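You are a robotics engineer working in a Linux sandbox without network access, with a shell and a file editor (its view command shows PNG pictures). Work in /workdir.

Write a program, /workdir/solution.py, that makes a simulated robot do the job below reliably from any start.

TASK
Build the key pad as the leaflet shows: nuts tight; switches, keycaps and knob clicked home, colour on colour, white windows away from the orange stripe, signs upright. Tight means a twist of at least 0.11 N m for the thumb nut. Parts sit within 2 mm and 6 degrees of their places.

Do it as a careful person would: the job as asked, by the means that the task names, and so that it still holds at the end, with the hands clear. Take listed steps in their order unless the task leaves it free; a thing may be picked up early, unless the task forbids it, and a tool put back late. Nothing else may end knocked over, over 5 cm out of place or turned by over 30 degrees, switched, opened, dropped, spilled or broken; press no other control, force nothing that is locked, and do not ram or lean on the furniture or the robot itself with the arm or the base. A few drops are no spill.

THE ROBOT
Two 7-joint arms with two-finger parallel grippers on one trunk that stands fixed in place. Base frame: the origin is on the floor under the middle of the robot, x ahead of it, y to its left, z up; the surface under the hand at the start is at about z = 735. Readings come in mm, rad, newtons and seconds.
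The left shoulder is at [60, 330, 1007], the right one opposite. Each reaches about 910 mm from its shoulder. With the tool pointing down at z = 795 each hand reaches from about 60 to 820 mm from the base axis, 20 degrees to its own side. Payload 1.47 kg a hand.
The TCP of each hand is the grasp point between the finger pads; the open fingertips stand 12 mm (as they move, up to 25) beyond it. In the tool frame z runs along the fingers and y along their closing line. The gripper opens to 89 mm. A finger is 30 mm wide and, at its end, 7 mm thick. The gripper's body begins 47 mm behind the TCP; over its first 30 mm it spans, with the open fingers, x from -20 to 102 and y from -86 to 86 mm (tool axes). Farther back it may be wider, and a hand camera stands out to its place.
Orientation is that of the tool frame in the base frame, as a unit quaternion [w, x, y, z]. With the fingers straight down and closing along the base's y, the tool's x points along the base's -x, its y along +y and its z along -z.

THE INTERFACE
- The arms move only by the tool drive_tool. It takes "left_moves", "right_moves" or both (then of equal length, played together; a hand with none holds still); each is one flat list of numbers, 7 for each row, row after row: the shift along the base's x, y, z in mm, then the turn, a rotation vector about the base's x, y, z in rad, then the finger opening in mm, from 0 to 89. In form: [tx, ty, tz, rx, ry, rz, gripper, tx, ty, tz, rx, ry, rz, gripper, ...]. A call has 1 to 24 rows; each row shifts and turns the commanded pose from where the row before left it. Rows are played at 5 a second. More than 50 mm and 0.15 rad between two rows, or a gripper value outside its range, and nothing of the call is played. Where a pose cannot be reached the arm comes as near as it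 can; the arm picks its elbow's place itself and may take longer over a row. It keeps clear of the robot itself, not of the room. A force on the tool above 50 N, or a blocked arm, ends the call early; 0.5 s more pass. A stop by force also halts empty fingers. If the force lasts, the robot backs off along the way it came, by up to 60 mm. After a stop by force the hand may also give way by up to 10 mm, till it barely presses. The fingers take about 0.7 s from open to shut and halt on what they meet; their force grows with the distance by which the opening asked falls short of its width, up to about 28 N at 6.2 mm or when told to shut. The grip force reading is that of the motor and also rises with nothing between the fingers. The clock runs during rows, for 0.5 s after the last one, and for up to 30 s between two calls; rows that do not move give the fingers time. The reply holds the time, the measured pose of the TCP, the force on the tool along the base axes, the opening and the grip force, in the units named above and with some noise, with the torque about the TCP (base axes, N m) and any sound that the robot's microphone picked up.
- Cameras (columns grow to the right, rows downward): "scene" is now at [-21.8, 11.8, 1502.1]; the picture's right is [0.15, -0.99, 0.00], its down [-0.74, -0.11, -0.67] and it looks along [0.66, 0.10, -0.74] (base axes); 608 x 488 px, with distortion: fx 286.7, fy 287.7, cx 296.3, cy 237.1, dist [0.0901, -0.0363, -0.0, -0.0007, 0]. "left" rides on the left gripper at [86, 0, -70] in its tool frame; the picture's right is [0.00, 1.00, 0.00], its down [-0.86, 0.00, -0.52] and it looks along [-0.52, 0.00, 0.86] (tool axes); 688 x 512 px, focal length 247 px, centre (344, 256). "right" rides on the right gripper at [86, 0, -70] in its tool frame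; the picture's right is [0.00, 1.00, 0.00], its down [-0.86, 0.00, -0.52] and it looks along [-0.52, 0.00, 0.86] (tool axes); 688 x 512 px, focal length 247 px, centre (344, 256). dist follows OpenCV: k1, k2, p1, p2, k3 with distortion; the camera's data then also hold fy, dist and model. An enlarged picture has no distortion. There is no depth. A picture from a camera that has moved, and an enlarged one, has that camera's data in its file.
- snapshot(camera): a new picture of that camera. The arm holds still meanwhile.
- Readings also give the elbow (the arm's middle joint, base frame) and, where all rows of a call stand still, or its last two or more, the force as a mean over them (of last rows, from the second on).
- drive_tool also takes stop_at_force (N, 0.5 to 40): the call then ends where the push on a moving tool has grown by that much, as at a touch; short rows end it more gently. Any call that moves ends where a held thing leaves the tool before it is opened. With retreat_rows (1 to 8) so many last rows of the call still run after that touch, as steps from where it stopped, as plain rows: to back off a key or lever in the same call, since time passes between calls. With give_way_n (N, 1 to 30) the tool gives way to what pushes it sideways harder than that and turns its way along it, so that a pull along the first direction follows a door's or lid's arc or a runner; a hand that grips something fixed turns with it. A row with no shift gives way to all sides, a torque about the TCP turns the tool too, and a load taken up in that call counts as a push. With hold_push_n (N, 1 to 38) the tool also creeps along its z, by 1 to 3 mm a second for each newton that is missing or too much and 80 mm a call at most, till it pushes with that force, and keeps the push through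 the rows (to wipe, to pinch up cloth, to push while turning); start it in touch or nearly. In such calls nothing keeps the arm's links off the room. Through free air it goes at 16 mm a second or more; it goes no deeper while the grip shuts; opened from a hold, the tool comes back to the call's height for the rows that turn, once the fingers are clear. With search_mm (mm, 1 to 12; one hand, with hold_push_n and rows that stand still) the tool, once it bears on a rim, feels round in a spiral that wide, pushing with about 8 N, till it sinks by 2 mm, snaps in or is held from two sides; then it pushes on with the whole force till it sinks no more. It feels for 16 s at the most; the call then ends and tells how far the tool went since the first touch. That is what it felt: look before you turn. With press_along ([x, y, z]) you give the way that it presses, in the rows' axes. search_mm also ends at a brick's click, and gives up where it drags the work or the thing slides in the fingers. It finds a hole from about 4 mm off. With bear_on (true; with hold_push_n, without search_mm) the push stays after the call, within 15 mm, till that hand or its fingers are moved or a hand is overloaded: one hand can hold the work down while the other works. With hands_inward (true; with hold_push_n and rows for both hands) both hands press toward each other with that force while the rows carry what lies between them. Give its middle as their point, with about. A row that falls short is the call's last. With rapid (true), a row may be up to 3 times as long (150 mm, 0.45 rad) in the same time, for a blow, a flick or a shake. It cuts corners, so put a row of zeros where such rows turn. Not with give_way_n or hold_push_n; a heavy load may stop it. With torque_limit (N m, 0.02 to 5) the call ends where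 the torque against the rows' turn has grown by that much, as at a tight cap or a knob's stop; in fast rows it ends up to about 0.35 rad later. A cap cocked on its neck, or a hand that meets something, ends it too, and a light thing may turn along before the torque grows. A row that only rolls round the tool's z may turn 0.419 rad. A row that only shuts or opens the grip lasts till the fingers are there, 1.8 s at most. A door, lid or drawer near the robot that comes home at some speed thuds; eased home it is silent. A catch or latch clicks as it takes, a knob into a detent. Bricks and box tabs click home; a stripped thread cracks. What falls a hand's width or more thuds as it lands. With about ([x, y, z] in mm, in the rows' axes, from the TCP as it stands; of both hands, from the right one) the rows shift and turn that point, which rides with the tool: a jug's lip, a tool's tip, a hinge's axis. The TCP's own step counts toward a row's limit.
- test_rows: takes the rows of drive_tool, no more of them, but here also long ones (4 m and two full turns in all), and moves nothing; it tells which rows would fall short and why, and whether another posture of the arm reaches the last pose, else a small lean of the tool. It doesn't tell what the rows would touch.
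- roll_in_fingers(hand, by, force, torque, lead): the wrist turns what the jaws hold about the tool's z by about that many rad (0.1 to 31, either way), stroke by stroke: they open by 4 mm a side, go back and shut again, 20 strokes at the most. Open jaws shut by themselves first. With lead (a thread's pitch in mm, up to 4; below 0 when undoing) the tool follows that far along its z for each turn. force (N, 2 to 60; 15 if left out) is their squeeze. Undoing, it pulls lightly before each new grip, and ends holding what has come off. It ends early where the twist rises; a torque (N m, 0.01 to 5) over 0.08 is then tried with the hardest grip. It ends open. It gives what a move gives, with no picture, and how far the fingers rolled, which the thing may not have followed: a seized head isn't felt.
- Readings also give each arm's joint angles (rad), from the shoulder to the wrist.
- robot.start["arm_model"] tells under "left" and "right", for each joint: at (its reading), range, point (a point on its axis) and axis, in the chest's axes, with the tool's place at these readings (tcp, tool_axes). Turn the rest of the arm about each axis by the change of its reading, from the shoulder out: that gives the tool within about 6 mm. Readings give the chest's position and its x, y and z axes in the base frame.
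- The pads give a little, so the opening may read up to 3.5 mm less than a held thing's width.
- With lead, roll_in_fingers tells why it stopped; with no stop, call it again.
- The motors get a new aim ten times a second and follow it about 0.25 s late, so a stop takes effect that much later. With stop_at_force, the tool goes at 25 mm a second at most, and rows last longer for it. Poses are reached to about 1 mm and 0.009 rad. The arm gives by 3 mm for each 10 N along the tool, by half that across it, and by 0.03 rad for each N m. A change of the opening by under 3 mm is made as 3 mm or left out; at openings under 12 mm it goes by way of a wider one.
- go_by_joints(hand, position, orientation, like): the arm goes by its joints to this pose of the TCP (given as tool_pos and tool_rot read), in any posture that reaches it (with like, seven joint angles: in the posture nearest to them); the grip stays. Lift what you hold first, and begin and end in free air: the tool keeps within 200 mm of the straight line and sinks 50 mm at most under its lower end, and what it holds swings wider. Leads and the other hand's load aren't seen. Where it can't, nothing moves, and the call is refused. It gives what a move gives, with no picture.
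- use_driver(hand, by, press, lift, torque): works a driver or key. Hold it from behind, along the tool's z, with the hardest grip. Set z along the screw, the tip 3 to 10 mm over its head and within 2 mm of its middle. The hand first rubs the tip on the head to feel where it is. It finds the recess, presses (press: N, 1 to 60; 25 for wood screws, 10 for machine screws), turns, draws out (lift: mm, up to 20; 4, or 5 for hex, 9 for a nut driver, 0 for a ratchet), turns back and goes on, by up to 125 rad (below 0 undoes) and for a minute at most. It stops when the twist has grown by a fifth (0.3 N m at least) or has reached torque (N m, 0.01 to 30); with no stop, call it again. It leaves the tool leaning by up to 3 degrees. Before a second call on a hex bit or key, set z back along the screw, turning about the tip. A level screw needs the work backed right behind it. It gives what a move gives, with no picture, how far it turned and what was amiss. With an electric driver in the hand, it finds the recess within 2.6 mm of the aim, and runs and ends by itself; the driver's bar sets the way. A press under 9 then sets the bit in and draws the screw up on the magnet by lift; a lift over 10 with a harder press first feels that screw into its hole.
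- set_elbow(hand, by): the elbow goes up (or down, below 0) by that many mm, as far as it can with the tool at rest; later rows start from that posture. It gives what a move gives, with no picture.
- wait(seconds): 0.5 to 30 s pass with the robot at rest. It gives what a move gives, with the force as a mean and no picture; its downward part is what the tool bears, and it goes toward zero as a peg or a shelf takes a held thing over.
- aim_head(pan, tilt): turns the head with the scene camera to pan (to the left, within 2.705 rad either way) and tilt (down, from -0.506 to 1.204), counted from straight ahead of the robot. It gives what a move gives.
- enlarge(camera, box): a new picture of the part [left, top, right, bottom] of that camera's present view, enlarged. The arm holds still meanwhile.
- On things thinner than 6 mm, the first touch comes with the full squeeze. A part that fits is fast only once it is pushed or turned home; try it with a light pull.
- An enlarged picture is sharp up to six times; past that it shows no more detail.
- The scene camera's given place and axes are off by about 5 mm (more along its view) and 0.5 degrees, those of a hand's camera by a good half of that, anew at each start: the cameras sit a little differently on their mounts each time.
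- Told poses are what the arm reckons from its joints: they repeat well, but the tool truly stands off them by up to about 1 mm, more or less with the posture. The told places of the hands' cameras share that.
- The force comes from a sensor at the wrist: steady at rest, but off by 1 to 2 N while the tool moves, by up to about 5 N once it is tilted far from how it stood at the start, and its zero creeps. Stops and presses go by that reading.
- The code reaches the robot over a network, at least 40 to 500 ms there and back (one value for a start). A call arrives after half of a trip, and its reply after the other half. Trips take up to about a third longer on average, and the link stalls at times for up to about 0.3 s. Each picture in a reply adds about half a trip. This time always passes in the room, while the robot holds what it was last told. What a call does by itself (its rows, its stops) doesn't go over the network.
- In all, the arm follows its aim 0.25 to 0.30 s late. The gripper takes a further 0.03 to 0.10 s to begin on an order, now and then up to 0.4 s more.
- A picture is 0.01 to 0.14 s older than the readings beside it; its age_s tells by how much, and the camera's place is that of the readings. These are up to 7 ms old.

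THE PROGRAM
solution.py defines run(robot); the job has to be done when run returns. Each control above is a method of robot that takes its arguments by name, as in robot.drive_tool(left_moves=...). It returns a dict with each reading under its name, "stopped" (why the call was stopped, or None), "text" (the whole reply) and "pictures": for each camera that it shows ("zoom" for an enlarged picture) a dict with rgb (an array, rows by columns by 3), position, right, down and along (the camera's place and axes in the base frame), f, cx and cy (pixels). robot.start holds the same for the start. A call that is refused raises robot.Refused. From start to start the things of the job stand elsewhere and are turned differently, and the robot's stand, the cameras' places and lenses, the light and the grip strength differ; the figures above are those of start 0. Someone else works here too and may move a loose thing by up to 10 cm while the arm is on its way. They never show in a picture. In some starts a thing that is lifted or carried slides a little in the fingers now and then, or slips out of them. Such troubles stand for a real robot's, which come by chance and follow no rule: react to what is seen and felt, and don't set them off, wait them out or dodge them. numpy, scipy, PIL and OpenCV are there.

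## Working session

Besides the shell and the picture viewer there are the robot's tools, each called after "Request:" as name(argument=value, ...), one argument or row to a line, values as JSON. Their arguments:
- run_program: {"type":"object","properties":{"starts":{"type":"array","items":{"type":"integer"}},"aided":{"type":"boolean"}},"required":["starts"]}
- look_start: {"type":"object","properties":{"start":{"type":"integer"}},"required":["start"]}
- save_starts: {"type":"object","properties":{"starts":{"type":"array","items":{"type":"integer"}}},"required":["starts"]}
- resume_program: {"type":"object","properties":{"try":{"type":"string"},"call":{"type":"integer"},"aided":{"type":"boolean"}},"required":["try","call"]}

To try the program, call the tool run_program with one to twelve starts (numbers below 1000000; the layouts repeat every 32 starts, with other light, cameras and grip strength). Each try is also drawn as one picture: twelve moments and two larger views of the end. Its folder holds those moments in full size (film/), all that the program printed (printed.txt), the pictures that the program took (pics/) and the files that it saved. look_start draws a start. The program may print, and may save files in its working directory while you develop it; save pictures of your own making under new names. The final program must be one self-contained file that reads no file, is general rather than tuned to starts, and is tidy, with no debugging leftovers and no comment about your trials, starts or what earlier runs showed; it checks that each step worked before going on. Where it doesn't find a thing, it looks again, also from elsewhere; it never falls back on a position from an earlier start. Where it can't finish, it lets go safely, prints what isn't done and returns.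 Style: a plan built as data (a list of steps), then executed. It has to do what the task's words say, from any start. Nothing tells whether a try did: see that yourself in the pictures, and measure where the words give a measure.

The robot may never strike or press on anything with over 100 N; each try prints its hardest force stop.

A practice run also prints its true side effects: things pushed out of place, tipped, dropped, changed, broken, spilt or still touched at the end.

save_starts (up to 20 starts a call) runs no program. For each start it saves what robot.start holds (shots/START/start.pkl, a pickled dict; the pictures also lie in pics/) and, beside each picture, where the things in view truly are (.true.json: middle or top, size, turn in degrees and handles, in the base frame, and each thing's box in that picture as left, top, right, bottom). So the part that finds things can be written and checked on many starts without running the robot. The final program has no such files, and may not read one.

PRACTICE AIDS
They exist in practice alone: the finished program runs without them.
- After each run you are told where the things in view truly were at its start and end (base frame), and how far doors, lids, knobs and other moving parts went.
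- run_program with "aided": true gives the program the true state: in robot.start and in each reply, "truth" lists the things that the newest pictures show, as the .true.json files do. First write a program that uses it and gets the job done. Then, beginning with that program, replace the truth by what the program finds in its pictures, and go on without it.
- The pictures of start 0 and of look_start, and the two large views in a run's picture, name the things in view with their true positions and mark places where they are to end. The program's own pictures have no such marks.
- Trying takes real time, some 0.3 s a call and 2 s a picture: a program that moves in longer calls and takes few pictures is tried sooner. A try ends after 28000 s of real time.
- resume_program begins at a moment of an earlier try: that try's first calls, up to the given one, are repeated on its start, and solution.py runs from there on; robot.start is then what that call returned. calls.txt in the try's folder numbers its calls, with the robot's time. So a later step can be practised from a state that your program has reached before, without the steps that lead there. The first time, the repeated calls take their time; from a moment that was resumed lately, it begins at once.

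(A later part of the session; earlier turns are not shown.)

View /tmp/a.png

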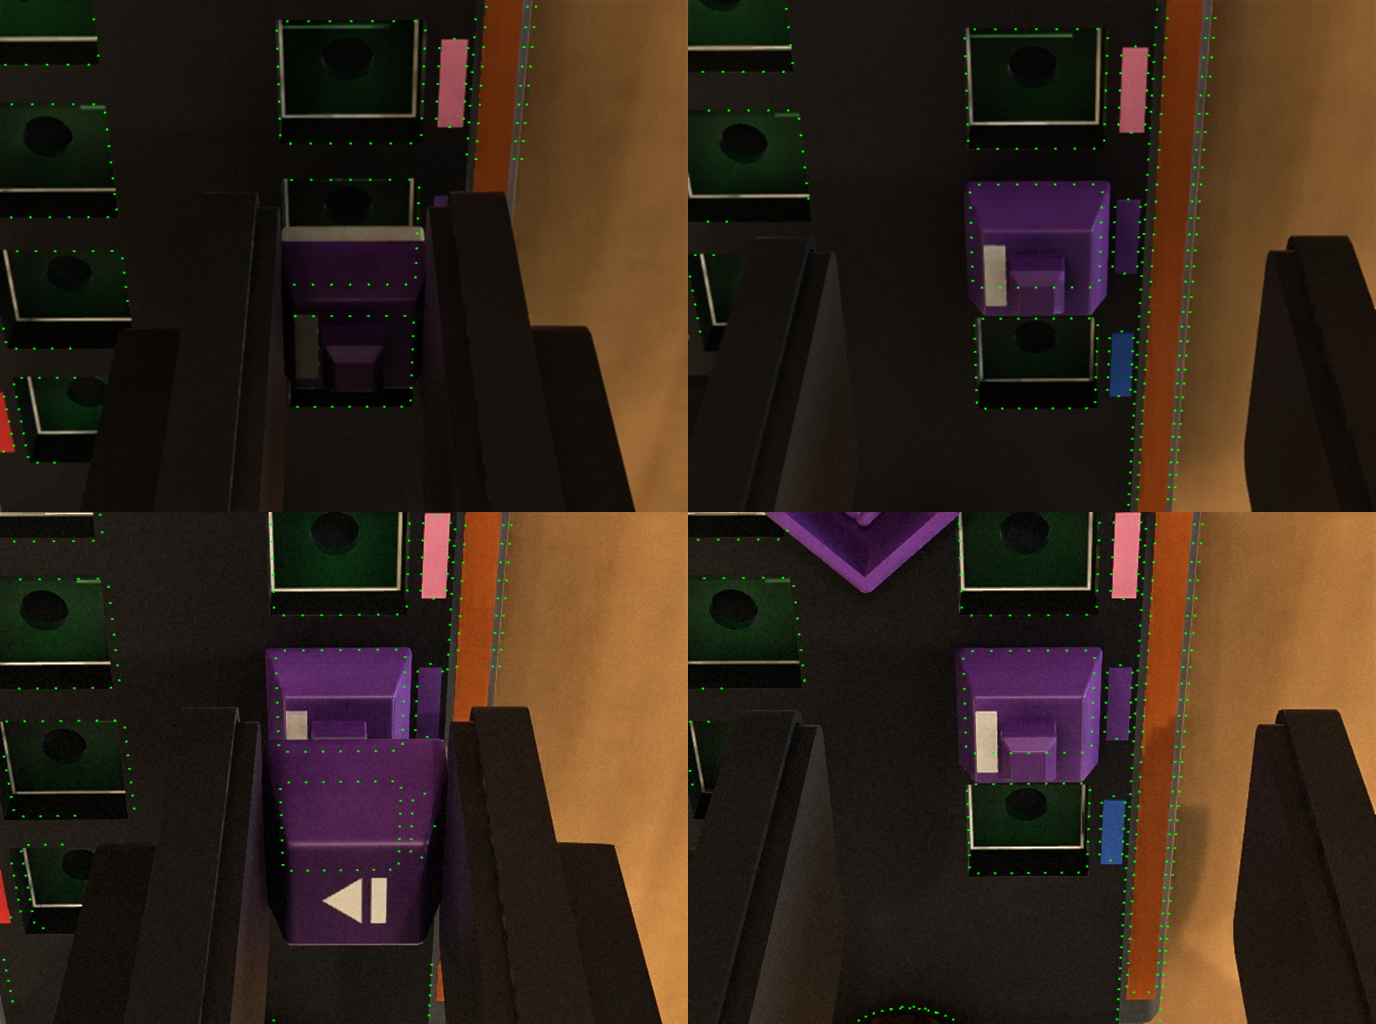

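```bash
cd /workdir; wc -l src/*.py; cat src/a_geom.py src/b_shape.py
```

```text
  120 src/a_geom.py
  154 src/b_shape.py
  150 src/c_models.py
  168 src/d_view.py
   92 src/e_things.py
  199 src/f_find.py
  130 src/g_arm.py
  182 src/h_plan.py
 1195 total
"""Builds the key pad: board, plate, two nuts, seven switches, seven keycaps and the knob.

Parts are found by fitting edge models to the hand cameras' pictures. The job is a list of steps;
each step brings one part to its place and checks it there. Lengths are in mm, poses are 4 x 4.
"""
from dataclasses import dataclass, field
from functools import cache, cached_property
from itertools import product

import cv2
import numpy as np
from scipy.spatial import cKDTree
from scipy.spatial.transform import Rotation

# ---------------------------------------------------------------- geometry

UP = np.array([0.0, 0.0, 1.0])
DOWN = np.diag([-1.0, 1.0, -1.0])
inverse = np.linalg.inv


def unit(v):
    v = np.asarray(v, float)
    return v / np.maximum(np.linalg.norm(v, axis=-1, keepdims=True), 1e-12)


def norm(v):
    return np.linalg.norm(v, axis=-1)


def dot(a, b):
    return np.sum(a * b, axis=-1)


def rot(vector):
    return Rotation.from_rotvec(vector).as_matrix()


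def rotvec(matrix):
    return Rotation.from_matrix(matrix).as_rotvec()


def turn(axis, degrees):
    return rot(unit(axis) * np.radians(degrees)[..., None])


def rot_z(degrees):
    return turn(UP, degrees)


def frame(position=(0, 0, 0), axes=np.eye(3)):
    """A pose, or a stack of poses."""
    position = np.asarray(position, float)
    pose = np.tile(np.eye(4), (*np.broadcast_shapes(position.shape[:-1], axes.shape[:-2]), 1, 1))
    pose[..., :3, 3], pose[..., :3, :3] = position, axes
    return pose


def apply(pose, points):
    """Where the pose, or each of a stack, takes one point or several."""
    points = np.asarray(points, float)
    if points.ndim == 1:
        return pose[..., :3, :3] @ points + pose[..., :3, 3]
    return points @ np.swapaxes(pose[..., :3, :3], -1, -2) + pose[..., None, :3, 3]


def shifted(pose, by):
    return frame(pose[..., :3, 3] + by, pose[..., :3, :3])


def angle(a, b):
    return np.degrees(np.arccos(np.clip(dot(unit(a), unit(b)), -1, 1)))


def heading(v):
    return np.degrees(np.arctan2(v[..., 1], v[..., 0]))


def level(degrees):
    return rot_z(degrees)[..., 0]


def wrap(degrees, period=360.0):
    return (degrees + period / 2) % period - period / 2


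def swing(a, b):
    """The rotation vector of the shortest turn that takes direction a to direction b."""
    return unit(np.cross(a, b)) * np.radians(angle(a, b))[..., None]


def tilt_of(pose):
    return angle(pose[..., :3, 2], UP)


def yaw_of(pose):
    return heading(rot(swing(pose[:3, 2], UP)) @ pose[:3, 0])


def levelled(pose):
    return frame(pose[:3, 3], rot_z(yaw_of(pose)))


def turn_between(a, b):
    return np.degrees(norm(rotvec(a[..., :3, :3] @ b[:3, :3].T)))


def rectangle(x, y, width, depth):
    return np.array([[1, -1], [1, 1], [-1, 1], [-1, -1]]) * [width / 2, depth / 2] + [x, y]


def circle(x, y, diameter, sides=24):
    a = np.arange(sides) * 2 * np.pi / sides
    return np.c_[x + diameter / 2 * np.cos(a), y + diameter / 2 * np.sin(a)]


def raised(outline, z):
    return np.c_[outline, np.full(len(outline), float(z))]


# ---------------------------------------------------------------- shapes

def spiral(radii, heights):
    a = np.arange(len(radii)) * np.pi * (3 - np.sqrt(5))
    return np.c_[radii * np.cos(a), radii * np.sin(a), heights]


def sphere(count):
    z = 1 - (2 * np.arange(count) + 1) / count
    return spiral(np.sqrt(1 - z * z), z)


ASPECTS = sphere(800)
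ASPECT_TREE = cKDTree(ASPECTS)
# Hue (degrees) and saturation of each paint, each with its spread, once the table has its usual colour.
TINTS = {"table": (33, 3.0, 0.48, 0.075), "brass": (35, 4.0, 0.69, 0.06), "red": (5, 6.5, 0.69, 0.13),
         "orange": (21, 4.0, 0.66, 0.11), "yellow": (46, 4.0, 0.66, 0.11), "green": (106, 18, 0.46, 0.14),
         "blue": (-141, 15, 0.5, 0.2), "purple": (-62, 20, 0.42, 0.16), "pink": (-4, 11, 0.38, 0.08)}
PAINTS = ["any", "light", "dark", "grey", *TINTS]
LIGHT, DARK, WOOD = map(PAINTS.index, ("light", "dark", "table"))


def pierce(planes, starts, ways):
    """Where along the rays they enter and leave a convex solid."""
    room = planes[:, 3] - starts @ planes[:, :3].T
    rate = ways @ planes[:, :3].T
    rate = np.where(np.abs(rate) < 1e-9, 1e-9, rate)
    return np.where(rate < 0, room / rate, -np.inf).max(-1), np.where(rate > 0, room / rate, np.inf).min(-1)


class Shape:
    """A thing as painted convex solids, with points along the edges that a camera can see."""

    def __init__(self, spacing, paint="any"):
        self.spacing, self.paint = spacing, PAINTS.index(paint)
        self.samples = []   # point, tangent, the normals of both faces, smooth, weight
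        self.solids = []    # corners, planes, paint, flat

    def edge(self, a, b, left, right, smooth, weight):
        count = max(1, round(norm(b - a) / self.spacing))
        for s in (np.arange(count) + 0.5) / count:
            self.samples.append(np.r_[a + s * (b - a), unit(b - a), left, right, smooth, weight])

    def solid(self, rings, paint, weight=1.0, flat=False):
        """Adds the convex solid through outlines at rising heights, given as (outline, z)."""
        rings = [raised(outline, z) for outline, z in rings]
        sides = len(rings[0])
        walls = [unit(np.cross(np.roll(low, -1, 0) - low, high - low)) for low, high in zip(rings, rings[1:])]
        faces = [np.tile(-UP, (sides, 1))] + walls + [np.tile(UP, (sides, 1))]
        for k, i in product(range(len(rings)), range(sides if weight else 0)):
            corner, following = rings[k][i], rings[k][(i + 1) % sides]
            if not flat:
                self.edge(corner, following, faces[k][i], faces[k + 1][i], False, weight)
            elif k:
                self.edge(corner, following, UP, UP, False, weight)
            if k < len(walls) and not flat:
                self.edge(corner, rings[k + 1][i], walls[k][i], walls[k][i - 1], sides > 8, weight)
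        planes = [np.c_[wall, np.sum(wall * ring, 1)] for wall, ring in zip(walls, rings)]
        planes += [[np.r_[-UP, -rings[0][0, 2]]], [np.r_[UP, rings[-1][0, 2]]]]
        self.solids.append((np.vstack(rings), np.vstack(planes), PAINTS.index(paint), flat))
        return self

    def slab(self, outline, low, high, paint, weight=1.0):
        return self.solid([(outline, low), (outline, high)], paint, weight)

    def block(self, rings, paint, at=(0, 0), weight=1.0):
        return self.solid([(rectangle(*at, size, size), z) for size, z in rings], paint, weight)

    def barrel(self, rings, paint, at=(0, 0), sides=24, weight=1.0):
        return self.solid([(circle(*at, size, sides), z) for size, z in rings], paint, weight)

    def mark(self, outline, z, paint, weight=1.0):
        return self.solid([(outline, z - 0.02), (outline, z + 0.02)], paint, weight, flat=True)

    def add(self, other, pose, edges=True):
        axes = pose[:3, :3].T
        for s in other.samples if edges else ():
            self.samples.append(np.r_[apply(pose, s[:3]), (s[3:12].reshape(3, 3) @ axes).ravel(), s[12:]])
        for corners, planes, paint, flat in other.solids:
            normals = planes[:, :3] @ axes
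            self.solids.append((apply(pose, corners), np.c_[normals, planes[:, 3] + normals @ pose[:3, 3]], paint, flat))
        return self

    def done(self):
        s = np.array(self.samples).reshape(-1, 14)
        self.points, self.tangents, self.left, self.right = s[:, 0:3], s[:, 3:6], s[:, 6:9], s[:, 9:12]
        self.smooth, self.weights = s[:, 12] > 0, s[:, 13]
        self.corners = np.vstack([solid[0] for solid in self.solids])
        self.middle = (self.corners.min(0) + self.corners.max(0)) / 2
        self.radius = np.linalg.norm(self.corners - self.middle, axis=1).max()
        self.fine = self.radius < 30
        self.aspects = {}
        return self

    def cast(self, starts, way):
        """How far along parallel rays the first surface lies, and its paint."""
        depth, paints = np.full(len(starts), np.inf), np.zeros(len(starts), int)
        for _, planes, paint, _ in self.solids:
            enter, leave = pierce(planes, starts, way)
            hit = (enter < leave) & (enter <= depth + 1e-6)
            depth[hit], paints[hit] = enter[hit], paint
        return depth, paints

    def look(self, sight, count):
        """Even samples of the look from a direction, as rows: a point from the middle, its paint, 1 for a hit.

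        Samples beside the shape carry its main paint.
        """
        disc = spiral(np.sqrt((np.arange(count) + 0.5) / count), np.zeros(count))
        starts = 1.1 * self.radius * disc @ rot(swing(UP, sight)).T
        depth, paints = self.cast(starts + self.middle, -sight)
        hit = np.isfinite(depth)
        return np.c_[starts - np.outer(np.where(hit, depth, 0), sight), np.where(hit, paints, self.paint), hit]

    def aspect(self, index):
        """The look from one of the ASPECTS, and some of the edge points in it with their tangents."""
        if index not in self.aspects:
            seen = self.seen_edges(self.middle + 3000 * ASPECTS[index])
            share = np.cumsum(self.weights[seen])
            seen = seen[np.searchsorted(share, (np.arange(100) + 0.5) / 100 * share[-1])]
            self.aspects[index] = (self.look(ASPECTS[index], 260 if self.fine else 900).astype(np.float32),
                                   np.c_[self.points[seen] - self.middle, self.tangents[seen]].astype(np.float32))
        return self.aspects[index]

    @cached_property
    def face(self):
        """Points on the face that bears the last mark, and their shades at each quarter turn of the shape."""
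        height = self.solids[-1][0][:, 2].max()
        points = raised(np.array(list(product(np.arange(-17, 18) * 0.3, repeat=2))), height)
        casts = [self.cast(points @ rot_z(90.0 * k) + 20 * UP, -UP) for k in range(4)]
        on = np.abs(casts[0][0] - 20) < 0.1
        return points[on], np.array([1.0 * (paints == LIGHT) - (paints == DARK) for _, paints in casts])[:, on]

    def holds(self, point):
        """Whether the point lies well inside one of the broad solids."""
        ring = point + raised(circle(0, 0, 10, 4), 0)
        return any(np.all(ring @ planes[:, :3].T < planes[:, 3] - 0.7) for _, planes, _, _ in self.solids)

    def hides(self, points, eye):
        hidden = np.zeros(len(points), bool)
        for _, planes, _, flat in self.solids:
            if not flat:
                enter, leave = pierce(planes - [0, 0, 0, 0.06], points, eye - points)
                hidden |= np.maximum(enter, 0) < np.minimum(leave, 1)
        return hidden

    def seen_edges(self, eye):
        sight = unit(eye - self.points)
        a, b = np.sum(sight * self.left, 1), np.sum(sight * self.right, 1)
        facing = np.where(self.smooth, (a > 0) != (b > 0), np.maximum(a, b) > 0.02)
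        index = np.flatnonzero(facing & (np.abs(np.sum(sight * self.tangents, 1)) < 0.94))
        return index[~self.hides(self.points[index], eye)]
```

```bash
cd /workdir; cat src/c_models.py src/d_view.py
```

```text
# ---------------------------------------------------------------- the parts
# A part's x runs along the pad and its y away from the orange stripe. Its z counts from its foot,
# a switch's from its flange.

PITCH = 19.05
KEYS = {"green": (-46 + 3 * PITCH, 16), "yellow": (-46 + 2 * PITCH, 16), "orange": (-46 + PITCH, 16),
        "red": (-46, 16), "pink": (-46 + 2.5 * PITCH, -16), "purple": (-46 + 1.5 * PITCH, -16),
        "blue": (-46 + 0.5 * PITCH, -16)}
STUDS = [(-74, 0), (74, 0)]
SHAFT = (43, 0)
FOAM_HOLES = [(x, -37.5) for x in (-60, -20, 20, 60)] + [(x, -82.5) for x in (-40, 0, 40)]
FOAM_TOP, TRAY_FLOOR = 14.0, 4.0
BOARD_SEAT, PLATE_SEAT, PLATE_TOP, CAP_SEAT, KNOB_SEAT = 19.9, 21.5, 26.4, 32.5, 29.0
SIGNS = {
    "red": ("light", [[(-2.25, -2.4), (0, -3.55), (2.25, -2.4), (2.25, 2.1), (-2.25, 2.1)]]),
    "orange": ("light", [[(0, -2.2), (0, 2.2), (-3.1, 0)], [(3.1, -2.2), (3.1, 2.2), (0, 0)]]),
    "yellow": ("dark", [[(-1.85, -2.55), (2.4, 0), (-1.85, 2.55)]]),
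    "green": ("light", [[(-3.1, -2.2), (0, 0), (-3.1, 2.2)], [(0, -2.2), (3.1, 0), (0, 2.2)]]),
    "blue": ("light", [[(-2.9, -1.2), (-0.95, -1.2), (-0.95, 1.2), (-2.9, 1.2)],
                       [(-0.95, -1.2), (1.8, -2.9), (1.8, 2.9), (-0.95, 1.2)]]),
    "purple": ("light", [[(-2.7, -0.5), (2.7, -0.5), (0, 2.9)], [(-2.7, -2.5), (2.7, -2.5), (2.7, -1.3), (-2.7, -1.3)]]),
    "pink": ("dark", [[(-2.55, 2.05), (0, -2.7), (2.55, 2.05)]]),
}


def switch_shape(colour):
    s = Shape(0.8, colour)
    s.barrel([(2.1, -7.65), (3.7, -6.25), (3.7, -4.5)], "dark", sides=12)
    s.block([(11.0, -4.5), (13.82, -2.6), (13.82, 0)], "grey")
    s.block([(15.65, 0), (11.38, 6.38)], colour)
    s.block([(5.7, 6.38), (5.7, 9.1), (3.5, 10.3)], colour, weight=0.6)
    return s.mark(rectangle(0, 4.46, 8.2, 2.33), 6.38, "light").done()


def underside(*outlines):
    s = Shape(1.0)
    for outline in outlines:
        s.mark(outline, 0, "any", 0.6)
    return s, frame(axes=DOWN)


def cap_shape(colour):
    s = Shape(0.8, colour).block([(17.6, 0), (12.9, 12.2)], colour)
    s.add(*underside(rectangle(0, 0, 15, 15), rectangle(0, 0, 8, 8)))
    paint, outlines = SIGNS[colour]
    for outline in outlines:
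        s.mark(np.array(outline), 12.2, paint, weight=0.5)
    return s.done()


def nut_shape():
    s = Shape(1.2, "brass").barrel([(12, 0), (12, 3)], "brass", weight=0.3).barrel([(18.8, 3), (18.8, 12)], "brass")
    return s.add(*underside(circle(0, 0, 5.7))).mark(circle(0, 0, 5.7), 12, "dark").done()


def knob_shape():
    s = Shape(1.4, "light").barrel([(21.6, 0), (21.6, 17.4)], "grey").add(*underside(circle(0, 0, 6.4)))
    return s.mark(circle(0, 0, 21.6), 17.4, "light", 0).done()


def board_shape():
    s = Shape(2.0, "green").slab(rectangle(0, 0, 168, 56), 0, 1.6, "green")
    for x, y in KEYS.values():
        s.mark(rectangle(x, y, 14.8, 14.8), 1.6, "light", 0.5).mark(rectangle(x, y, 13.2, 13.2), 1.6, "green", 0.5)
        s.mark(circle(x, y, 5, 12), 1.6, "any", 0.5)
    for stud in STUDS:
        s.mark(circle(*stud, 6, 16), 1.6, "any")
    s.block([(12, 1.6), (12, 4.3)], "grey", SHAFT)
    return s.barrel([(6, 4.3), (6, 20.3), (4.2, 21.6)], "grey", SHAFT, 16).done()


def plate_shape():
    s = Shape(2.0, "dark").slab(rectangle(0, 0, 168, 56), 0, 4.9, "dark")
    for colour, (x, y) in KEYS.items():
        s.mark(rectangle(x, y, 14.4, 14.4), 4.9, "any", 0.4)
        s.mark(rectangle(x, np.sign(y) * 26.05, 10.4, 2.8), 4.9, colour, 2.0)
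    for stud in STUDS:
        s.mark(circle(*stud, 5.8, 16), 4.9, "any", 0.5)
    return s.mark(rectangle(*SHAFT, 14.4, 14.4), 4.9, "any", 0.4).done()


def base_shape():
    s = Shape(2.5, "dark").slab(rectangle(0, 0, 175.5, 71.8), 0, 14.4, "dark", 0.4)
    s.mark(rectangle(0, -32.8, 160.3, 4.4), 14.4, "orange", 1.5).slab(rectangle(0, 0, 120, 9), 14.4, BOARD_SEAT, "dark")
    for stud in STUDS:
        s.barrel([(13.7, 14.4), (13.7, BOARD_SEAT)], "brass", stud)
        s.barrel([(5.1, BOARD_SEAT), (5.1, 32.3), (3.2, 34.2)], "grey", stud, 16)
    return s.done()


def tray_shape(rails, foam):
    s = Shape(5.0, "light").slab(rectangle(0, 0, 202, 232), 0, TRAY_FLOOR, "light", 0)
    for sx, sy in product((-1, 1), repeat=2):
        s.slab(rectangle(0, 0, 3, 15) @ rot_z(-45 * sx * sy)[:2, :2] + (99 * sx, 114 * sy), 0, 13, "light", 0)
    for side in (-1, 1):
        s.slab(rectangle(102.6 * side, 0, 3, 218), 0, 13, "light").slab(rectangle(0, 117.6 * side, 188, 3), 0, 13, "light")
    for rail in rails:
        s.slab(rectangle(*rail), TRAY_FLOOR, 16, "dark")
    if foam:
        s.slab(rectangle(0, -60, 159.3, 74.8), TRAY_FLOOR, FOAM_TOP, "dark")
        for hole in FOAM_HOLES:
            s.mark(circle(*hole, 4.7, 12), FOAM_TOP, "any", 0.5)
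    return s.done()


def leaflet_shape():
    sheet = Shape(8.0).slab(rectangle(0, 148.5, 420, 297), -3, 0, "light")
    sheet.mark(rectangle(0, 148.5, 404, 281), 0, "any", 0)
    return Shape(8.0, "light").add(sheet, frame((0, 0, 3), turn((1, 0, 0), 60.5))).done()


# ---------------------------------------------------------------- the hand, in the tool's frame

CAMERA = frame((85.85, 0, -70.14), np.array([[0, 1, 0], [-0.856, 0, -0.517], [-0.517, 0, 0.856]]).T)
LENS = 247.4
OPEN = 89.0
FINGER_HALF = 15.5


def tip(width):
    """How far the fingertips stand beyond the TCP at an opening."""
    return np.interp(width, [0, 20, 40, 60, 75, 89], [24.4, 25.2, 23.9, 21.1, 17.3, 12.2])


def hand_boxes(width):
    """Boxes (low corner, high corner): plate, rib, knuckle and link of a finger, then the body."""
    y, z = width / 2, tip(width)
    return np.array([[(-FINGER_HALF, y, z - 39), (FINGER_HALF, y + 7, z)], [(-9, y + 7, z - 45), (9, y + 14, z - 11)],
                     [(-15, y, z - 56), (15, y + 20, z - 36)], [(-15, y + 5, -56), (15, y + 42, z - 50)],
                     [(-38, 0, -170), (38, 75, -50)], [(38, 0, -95), (102, 30, -47)], [(-60, 0, -300), (60, 60, -170)]])


def hand_covers(width):
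    """The corners of those boxes that stand in the hand camera's picture."""
    grown = hand_boxes(width)[:5] + np.array([[-1.0], [1.0]])
    grown[4, 0, 2] = -62
    return [np.array(list(product(*box.T))) * [1, side, 1] for box in grown for side in (-1, 1)]


def finger_outline():
    """The lines along which the camera sees the wide open fingers stand out."""
    s, facing = Shape(1.0), unit([1, 0, -1])
    for side in (-1, 1):
        for a, b in [((15.4, 51.3, 8.4), (15.4, 51.3, -2.6)), ((15.4, 47.2, 10.45), (15.4, 50.3, 10.45)),
                     ((11, 44.4, 11.67), (-10, 44.4, 11.67)), ((-15.15, 44.4, 5.5), (-15.15, 44.4, -17.5))]:
            s.edge(np.array(a) * [1, side, 1], np.array(b) * [1, side, 1], facing, facing, False, 1.0)
    s.mark(rectangle(0, 0, 30, 89), 0, "any", 0).done().middle = CAMERA[:3, 3]
    return s


# ---------------------------------------------------------------- pictures

def chroma(rgb):
    """Hue (degrees), saturation and brightness."""
    red, green, blue = np.moveaxis(rgb, -1, 0)
    bright = rgb.max(-1)
    a, b = (red - (green + blue) / 2) / (bright + 12), 0.866 * (green - blue) / (bright + 12)
    return np.degrees(np.arctan2(b, a)), np.hypot(a, b), bright


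def colour_balance(views):
    """The gains that give the wooden table in these views its usual colour."""
    rgb = np.vstack([view.rgb[view.clear > 0][::7] for view in views]).astype(np.float32)
    hue, saturation, bright = chroma(rgb)
    wood = np.median(rgb[(np.abs(hue - 33) < 12) & (np.abs(saturation - 0.52) < 0.17) & (bright > 60)], axis=0)
    return (np.array([1.4, 1.0, 0.52]) * wood[1] / wood).astype(np.float32)


class View:
    """A picture with the camera's true place, and with a mask of where nothing stands in the way."""

    def __init__(self, rgb, pose, f, centre, balance=1.0, covers=()):
        self.rgb, self.pose, self.eye, self.balance = rgb, pose, pose[:3, 3], balance
        self.f, self.centre, self.size = f, np.asarray(centre, float), np.array(rgb.shape[1::-1])
        self.clear = np.zeros(rgb.shape[:2], np.uint8)
        self.clear[2:-2, 2:-2] = 1
        for corners in covers:
            self.cover(corners)

    def cover(self, corners):
        outline = np.clip(self.project(corners), -2e4, 2e4).astype(np.int32)
        cv2.fillConvexPoly(self.clear, cv2.convexHull(outline), 0)

    def recast(self, axes, corner, pitch, size, covers=()):
        """The picture on a grid in a plane: the first two axes, from a corner point, at a pitch in mm."""
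        local = (corner - self.eye) @ axes
        f, centre = local[2] / pitch, -local[:2] / pitch
        lenses = [np.array([[k, 0, c[0]], [0, k, c[1]], [0, 0, 1]]) for k, c in ((self.f, self.centre), (f, centre))]
        warp, size = lenses[1] @ axes.T @ self.pose[:3, :3] @ inverse(lenses[0]), tuple(int(n) for n in size)
        shrink = pitch * self.scale(corner + axes[:, :2] @ size * pitch / 2)
        rgb = cv2.GaussianBlur(self.rgb, (0, 0), 0.4 * min(shrink, 20)) if shrink > 1.3 else self.rgb
        view = View(cv2.warpPerspective(rgb, warp, size, borderMode=cv2.BORDER_REPLICATE),
                    frame(self.eye, axes), f, centre, self.balance, covers)
        view.clear &= cv2.warpPerspective(self.clear, warp, size, flags=cv2.INTER_NEAREST)
        return view

    def around(self, point, radius, pitch, covers=()):
        axes = rot(swing(self.pose[:3, 2], point - self.eye)) @ self.pose[:3, :3]
        return self.recast(axes, point - axes @ [radius, radius, 0], pitch, [2 * radius / pitch] * 2, covers)

    @cached_property
    def tone(self):
        return cv2.GaussianBlur(np.sqrt(self.rgb.astype(np.float32) + 4) * 16, (0, 0), 0.9)

    @cached_property
    def paints(self):
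        """How strongly each pixel speaks for each of the PAINTS rather than for the background, from -1 to 1."""
        hue, saturation, bright = chroma(cv2.GaussianBlur(self.rgb.astype(np.float32), (0, 0), 0.5) * self.balance)
        blur = 1 + np.square(25 / (bright + 1))
        fits = [np.exp(-0.5 * (np.square(wrap(hue - h) / dh) + np.square((saturation - s) / ds)) / blur)
                for h, dh, s, ds in TINTS.values()]
        off_grey = np.square(saturation) + 0.03 - 0.34 * saturation * np.cos(np.radians(hue - 42))
        fits = np.array([np.exp(-0.5 * off_grey / 0.11 ** 2 / blur)] + fits, np.float32)
        share = fits / (fits.sum(0) + 0.03)
        light = np.clip((bright - 55) / 40, 0, 1)
        layers = np.array([0 * light + 0.15, share[0] * light, np.maximum(share[0], bright < 35) * (1 - light), *share])
        usual = np.maximum((layers * self.clear).sum((1, 2), keepdims=True) / (self.clear.sum() + 1), 0.15)
        usual[WOOD + 1:] = 0.15
        return (np.log(0.85 * layers / usual + 0.15) / 1.9 * self.clear).astype(np.float32)

    @cached_property
    def edges(self):
        """The edge at each pixel as a complex number: its clearness, turned by twice its direction."""
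        slope = cv2.Sobel(self.tone, -1, 0, 1) - 1j * cv2.Sobel(self.tone, -1, 1, 0)
        field = (slope ** 2).sum(2) / ((np.abs(slope) ** 2).sum(2) + 30 ** 2) * cv2.erode(self.clear, np.ones((3, 3)))
        return cv2.GaussianBlur(field.real, (0, 0), 0.8) + 1j * cv2.GaussianBlur(field.imag, (0, 0), 0.8)

    def project(self, points):
        local = (points - self.eye) @ self.pose[:3, :3]
        return local[..., :2] / np.maximum(local[..., 2:], 1.0) * self.f + self.centre

    def scale(self, point):
        """Pixels to the mm at a point."""
        return self.f / max((point - self.eye) @ self.pose[:3, 2], 1.0)

    def cells(self, points):
        cell = np.clip(np.rint(self.project(points)), 0, self.size - 1).astype(int)
        return cell[..., 1], cell[..., 0]

    def sees(self, points):
        return self.clear[self.cells(points)] > 0

    def trace(self, shape, pose, reach, slip, screens):
        """The picture's edges within reach (mm) of the shape's: points, pixels, normals, strengths."""
        index = shape.seen_edges(apply(inverse(pose), self.eye))
        index = index[self.sees(apply(pose, shape.points[index]))]
        for screen in screens:
            index = index[~screen.hides(apply(pose, shape.points[index]), self.eye)]
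        points = apply(pose, shape.points[index])
        if len(index) < 4:
            return index[:0], np.zeros((0, 2)), np.zeros((0, 2)), np.zeros(0)
        scale, pixels = self.scale(points.mean(0)), self.project(points)
        along = unit(self.project(points + 0.01 * shape.tangents[index] @ pose[:3, :3].T) - pixels)
        normals, pixels = along[:, ::-1] * [1, -1], pixels + slip * scale
        span = max(2, round(reach * scale))
        steps = np.arange(-span - 2, span + 3)
        grid = (pixels[:, None, None] + normals[:, None, None] * steps[:, None, None]
                + along[:, None, None] * np.array([[-1.5], [0], [1.5]])).reshape(len(index), -1, 2).astype(np.float32)
        tones = cv2.remap(self.tone, grid, None, cv2.INTER_LINEAR, borderMode=cv2.BORDER_REPLICATE)
        tones = tones.reshape(len(index), len(steps), 3, 3)
        rise = norm((tones[:, 2:] - tones[:, :-2]).mean(2))
        before, here, after = rise[:, :-2], rise[:, 1:-1], rise[:, 2:]
        peaks = (here >= before) & (here > after) & (here > 4)
        best = np.where(peaks, np.sqrt(here) * np.exp(-(steps[2:-2] / span) ** 2), 0).argmax(1)
        pick = np.arange(len(index)), best
        bend = np.minimum(before[pick] - 2 * here[pick] + after[pick], -1e-6)
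        offset = steps[best + 2] + np.clip(0.5 * (before[pick] - after[pick]) / bend, -1, 1)
        return index, pixels + normals * offset[:, None], normals, np.minimum(here[pick] / 15, 1) * peaks[pick]


# ---------------------------------------------------------------- fitting

def nudged(pose, step, pivot):
    """The pose shifted by step[:3] and turned by step[3:] about one of its own points."""
    axes = rot(step[..., 3:]) @ pose[..., :3, :3]
    return frame(apply(pose, pivot) + step[..., :3] - axes @ pivot, axes)


def refine(shape, pose, views, reaches, leeway, axes=np.eye(3), slip=0.4, screens=()):
    """Fits a pose to the edges in the views. Gives the pose and the share of its edges that were found.

    leeway tells how far it may stray along (mm) and about (degrees) the given axes. Each view may slip
    a little on its own, as the arm's readings do, and the shape may swell by about a tenth of a mm.
    screens are things that may hide it.
    """
    count = len(views)
    spreads = np.r_[leeway[:3], np.radians(leeway[3:]), 0.08 / shape.radius, [slip if count > 1 else 1e-3] * 2 * count]
    prior = np.diag(1 / spreads)
    prior[:6, :6] = prior[:6, :6] @ np.kron(np.eye(2), axes.T)
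    state, start, found, total = np.zeros(len(prior)), pose, 0.0, 0.0
    for reach in reaches:
        traces = [view.trace(shape, pose, reach, state[7 + 2 * k:9 + 2 * k], screens) for k, view in enumerate(views)]
        for _ in range(3):
            lhs = prior.T @ prior
            rhs, found, total = -lhs @ state, 0.0, 0.0
            for k, (view, (index, pixels, normals, strengths)) in enumerate(zip(views, traces)):
                if len(index) == 0:
                    continue
                points = apply(pose, shape.points[index])
                scale, now, arms = view.scale(points.mean(0)), view.project(points), points - apply(pose, shape.middle)
                pull = np.c_[normals, -dot(normals, now - view.centre) / view.f] @ view.pose[:3, :3].T
                pull *= (view.f / scale / ((points - view.eye) @ view.pose[:3, 2]))[:, None]
                rows = np.zeros((len(index), len(state)))
                rows[:, :7] = np.c_[pull, np.cross(arms, pull), dot(arms, pull)]
                rows[:, 7 + 2 * k:9 + 2 * k] = normals
                miss = dot(pixels - now, normals) / scale - rows[:, 6:] @ state[6:]
                noise = np.hypot(0.15, 0.6 / scale)
                trust = shape.weights[index] * strengths
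                weights = trust / (1 + (miss / max(reach / 3, noise)) ** 2) ** 2 / (2 * noise) ** 2
                lhs, rhs = lhs + rows.T @ (rows * weights[:, None]), rhs + rows.T @ (weights * miss)
                found += trust @ np.exp(-0.5 * (miss / (1.5 * noise)) ** 2)
                total += shape.weights[index].sum()
            state += np.linalg.solve(lhs, rhs)
            pose = nudged(start, state[:6], shape.middle)
    refine.swell = state[6]
    return pose, found / max(total, 12.0)
```

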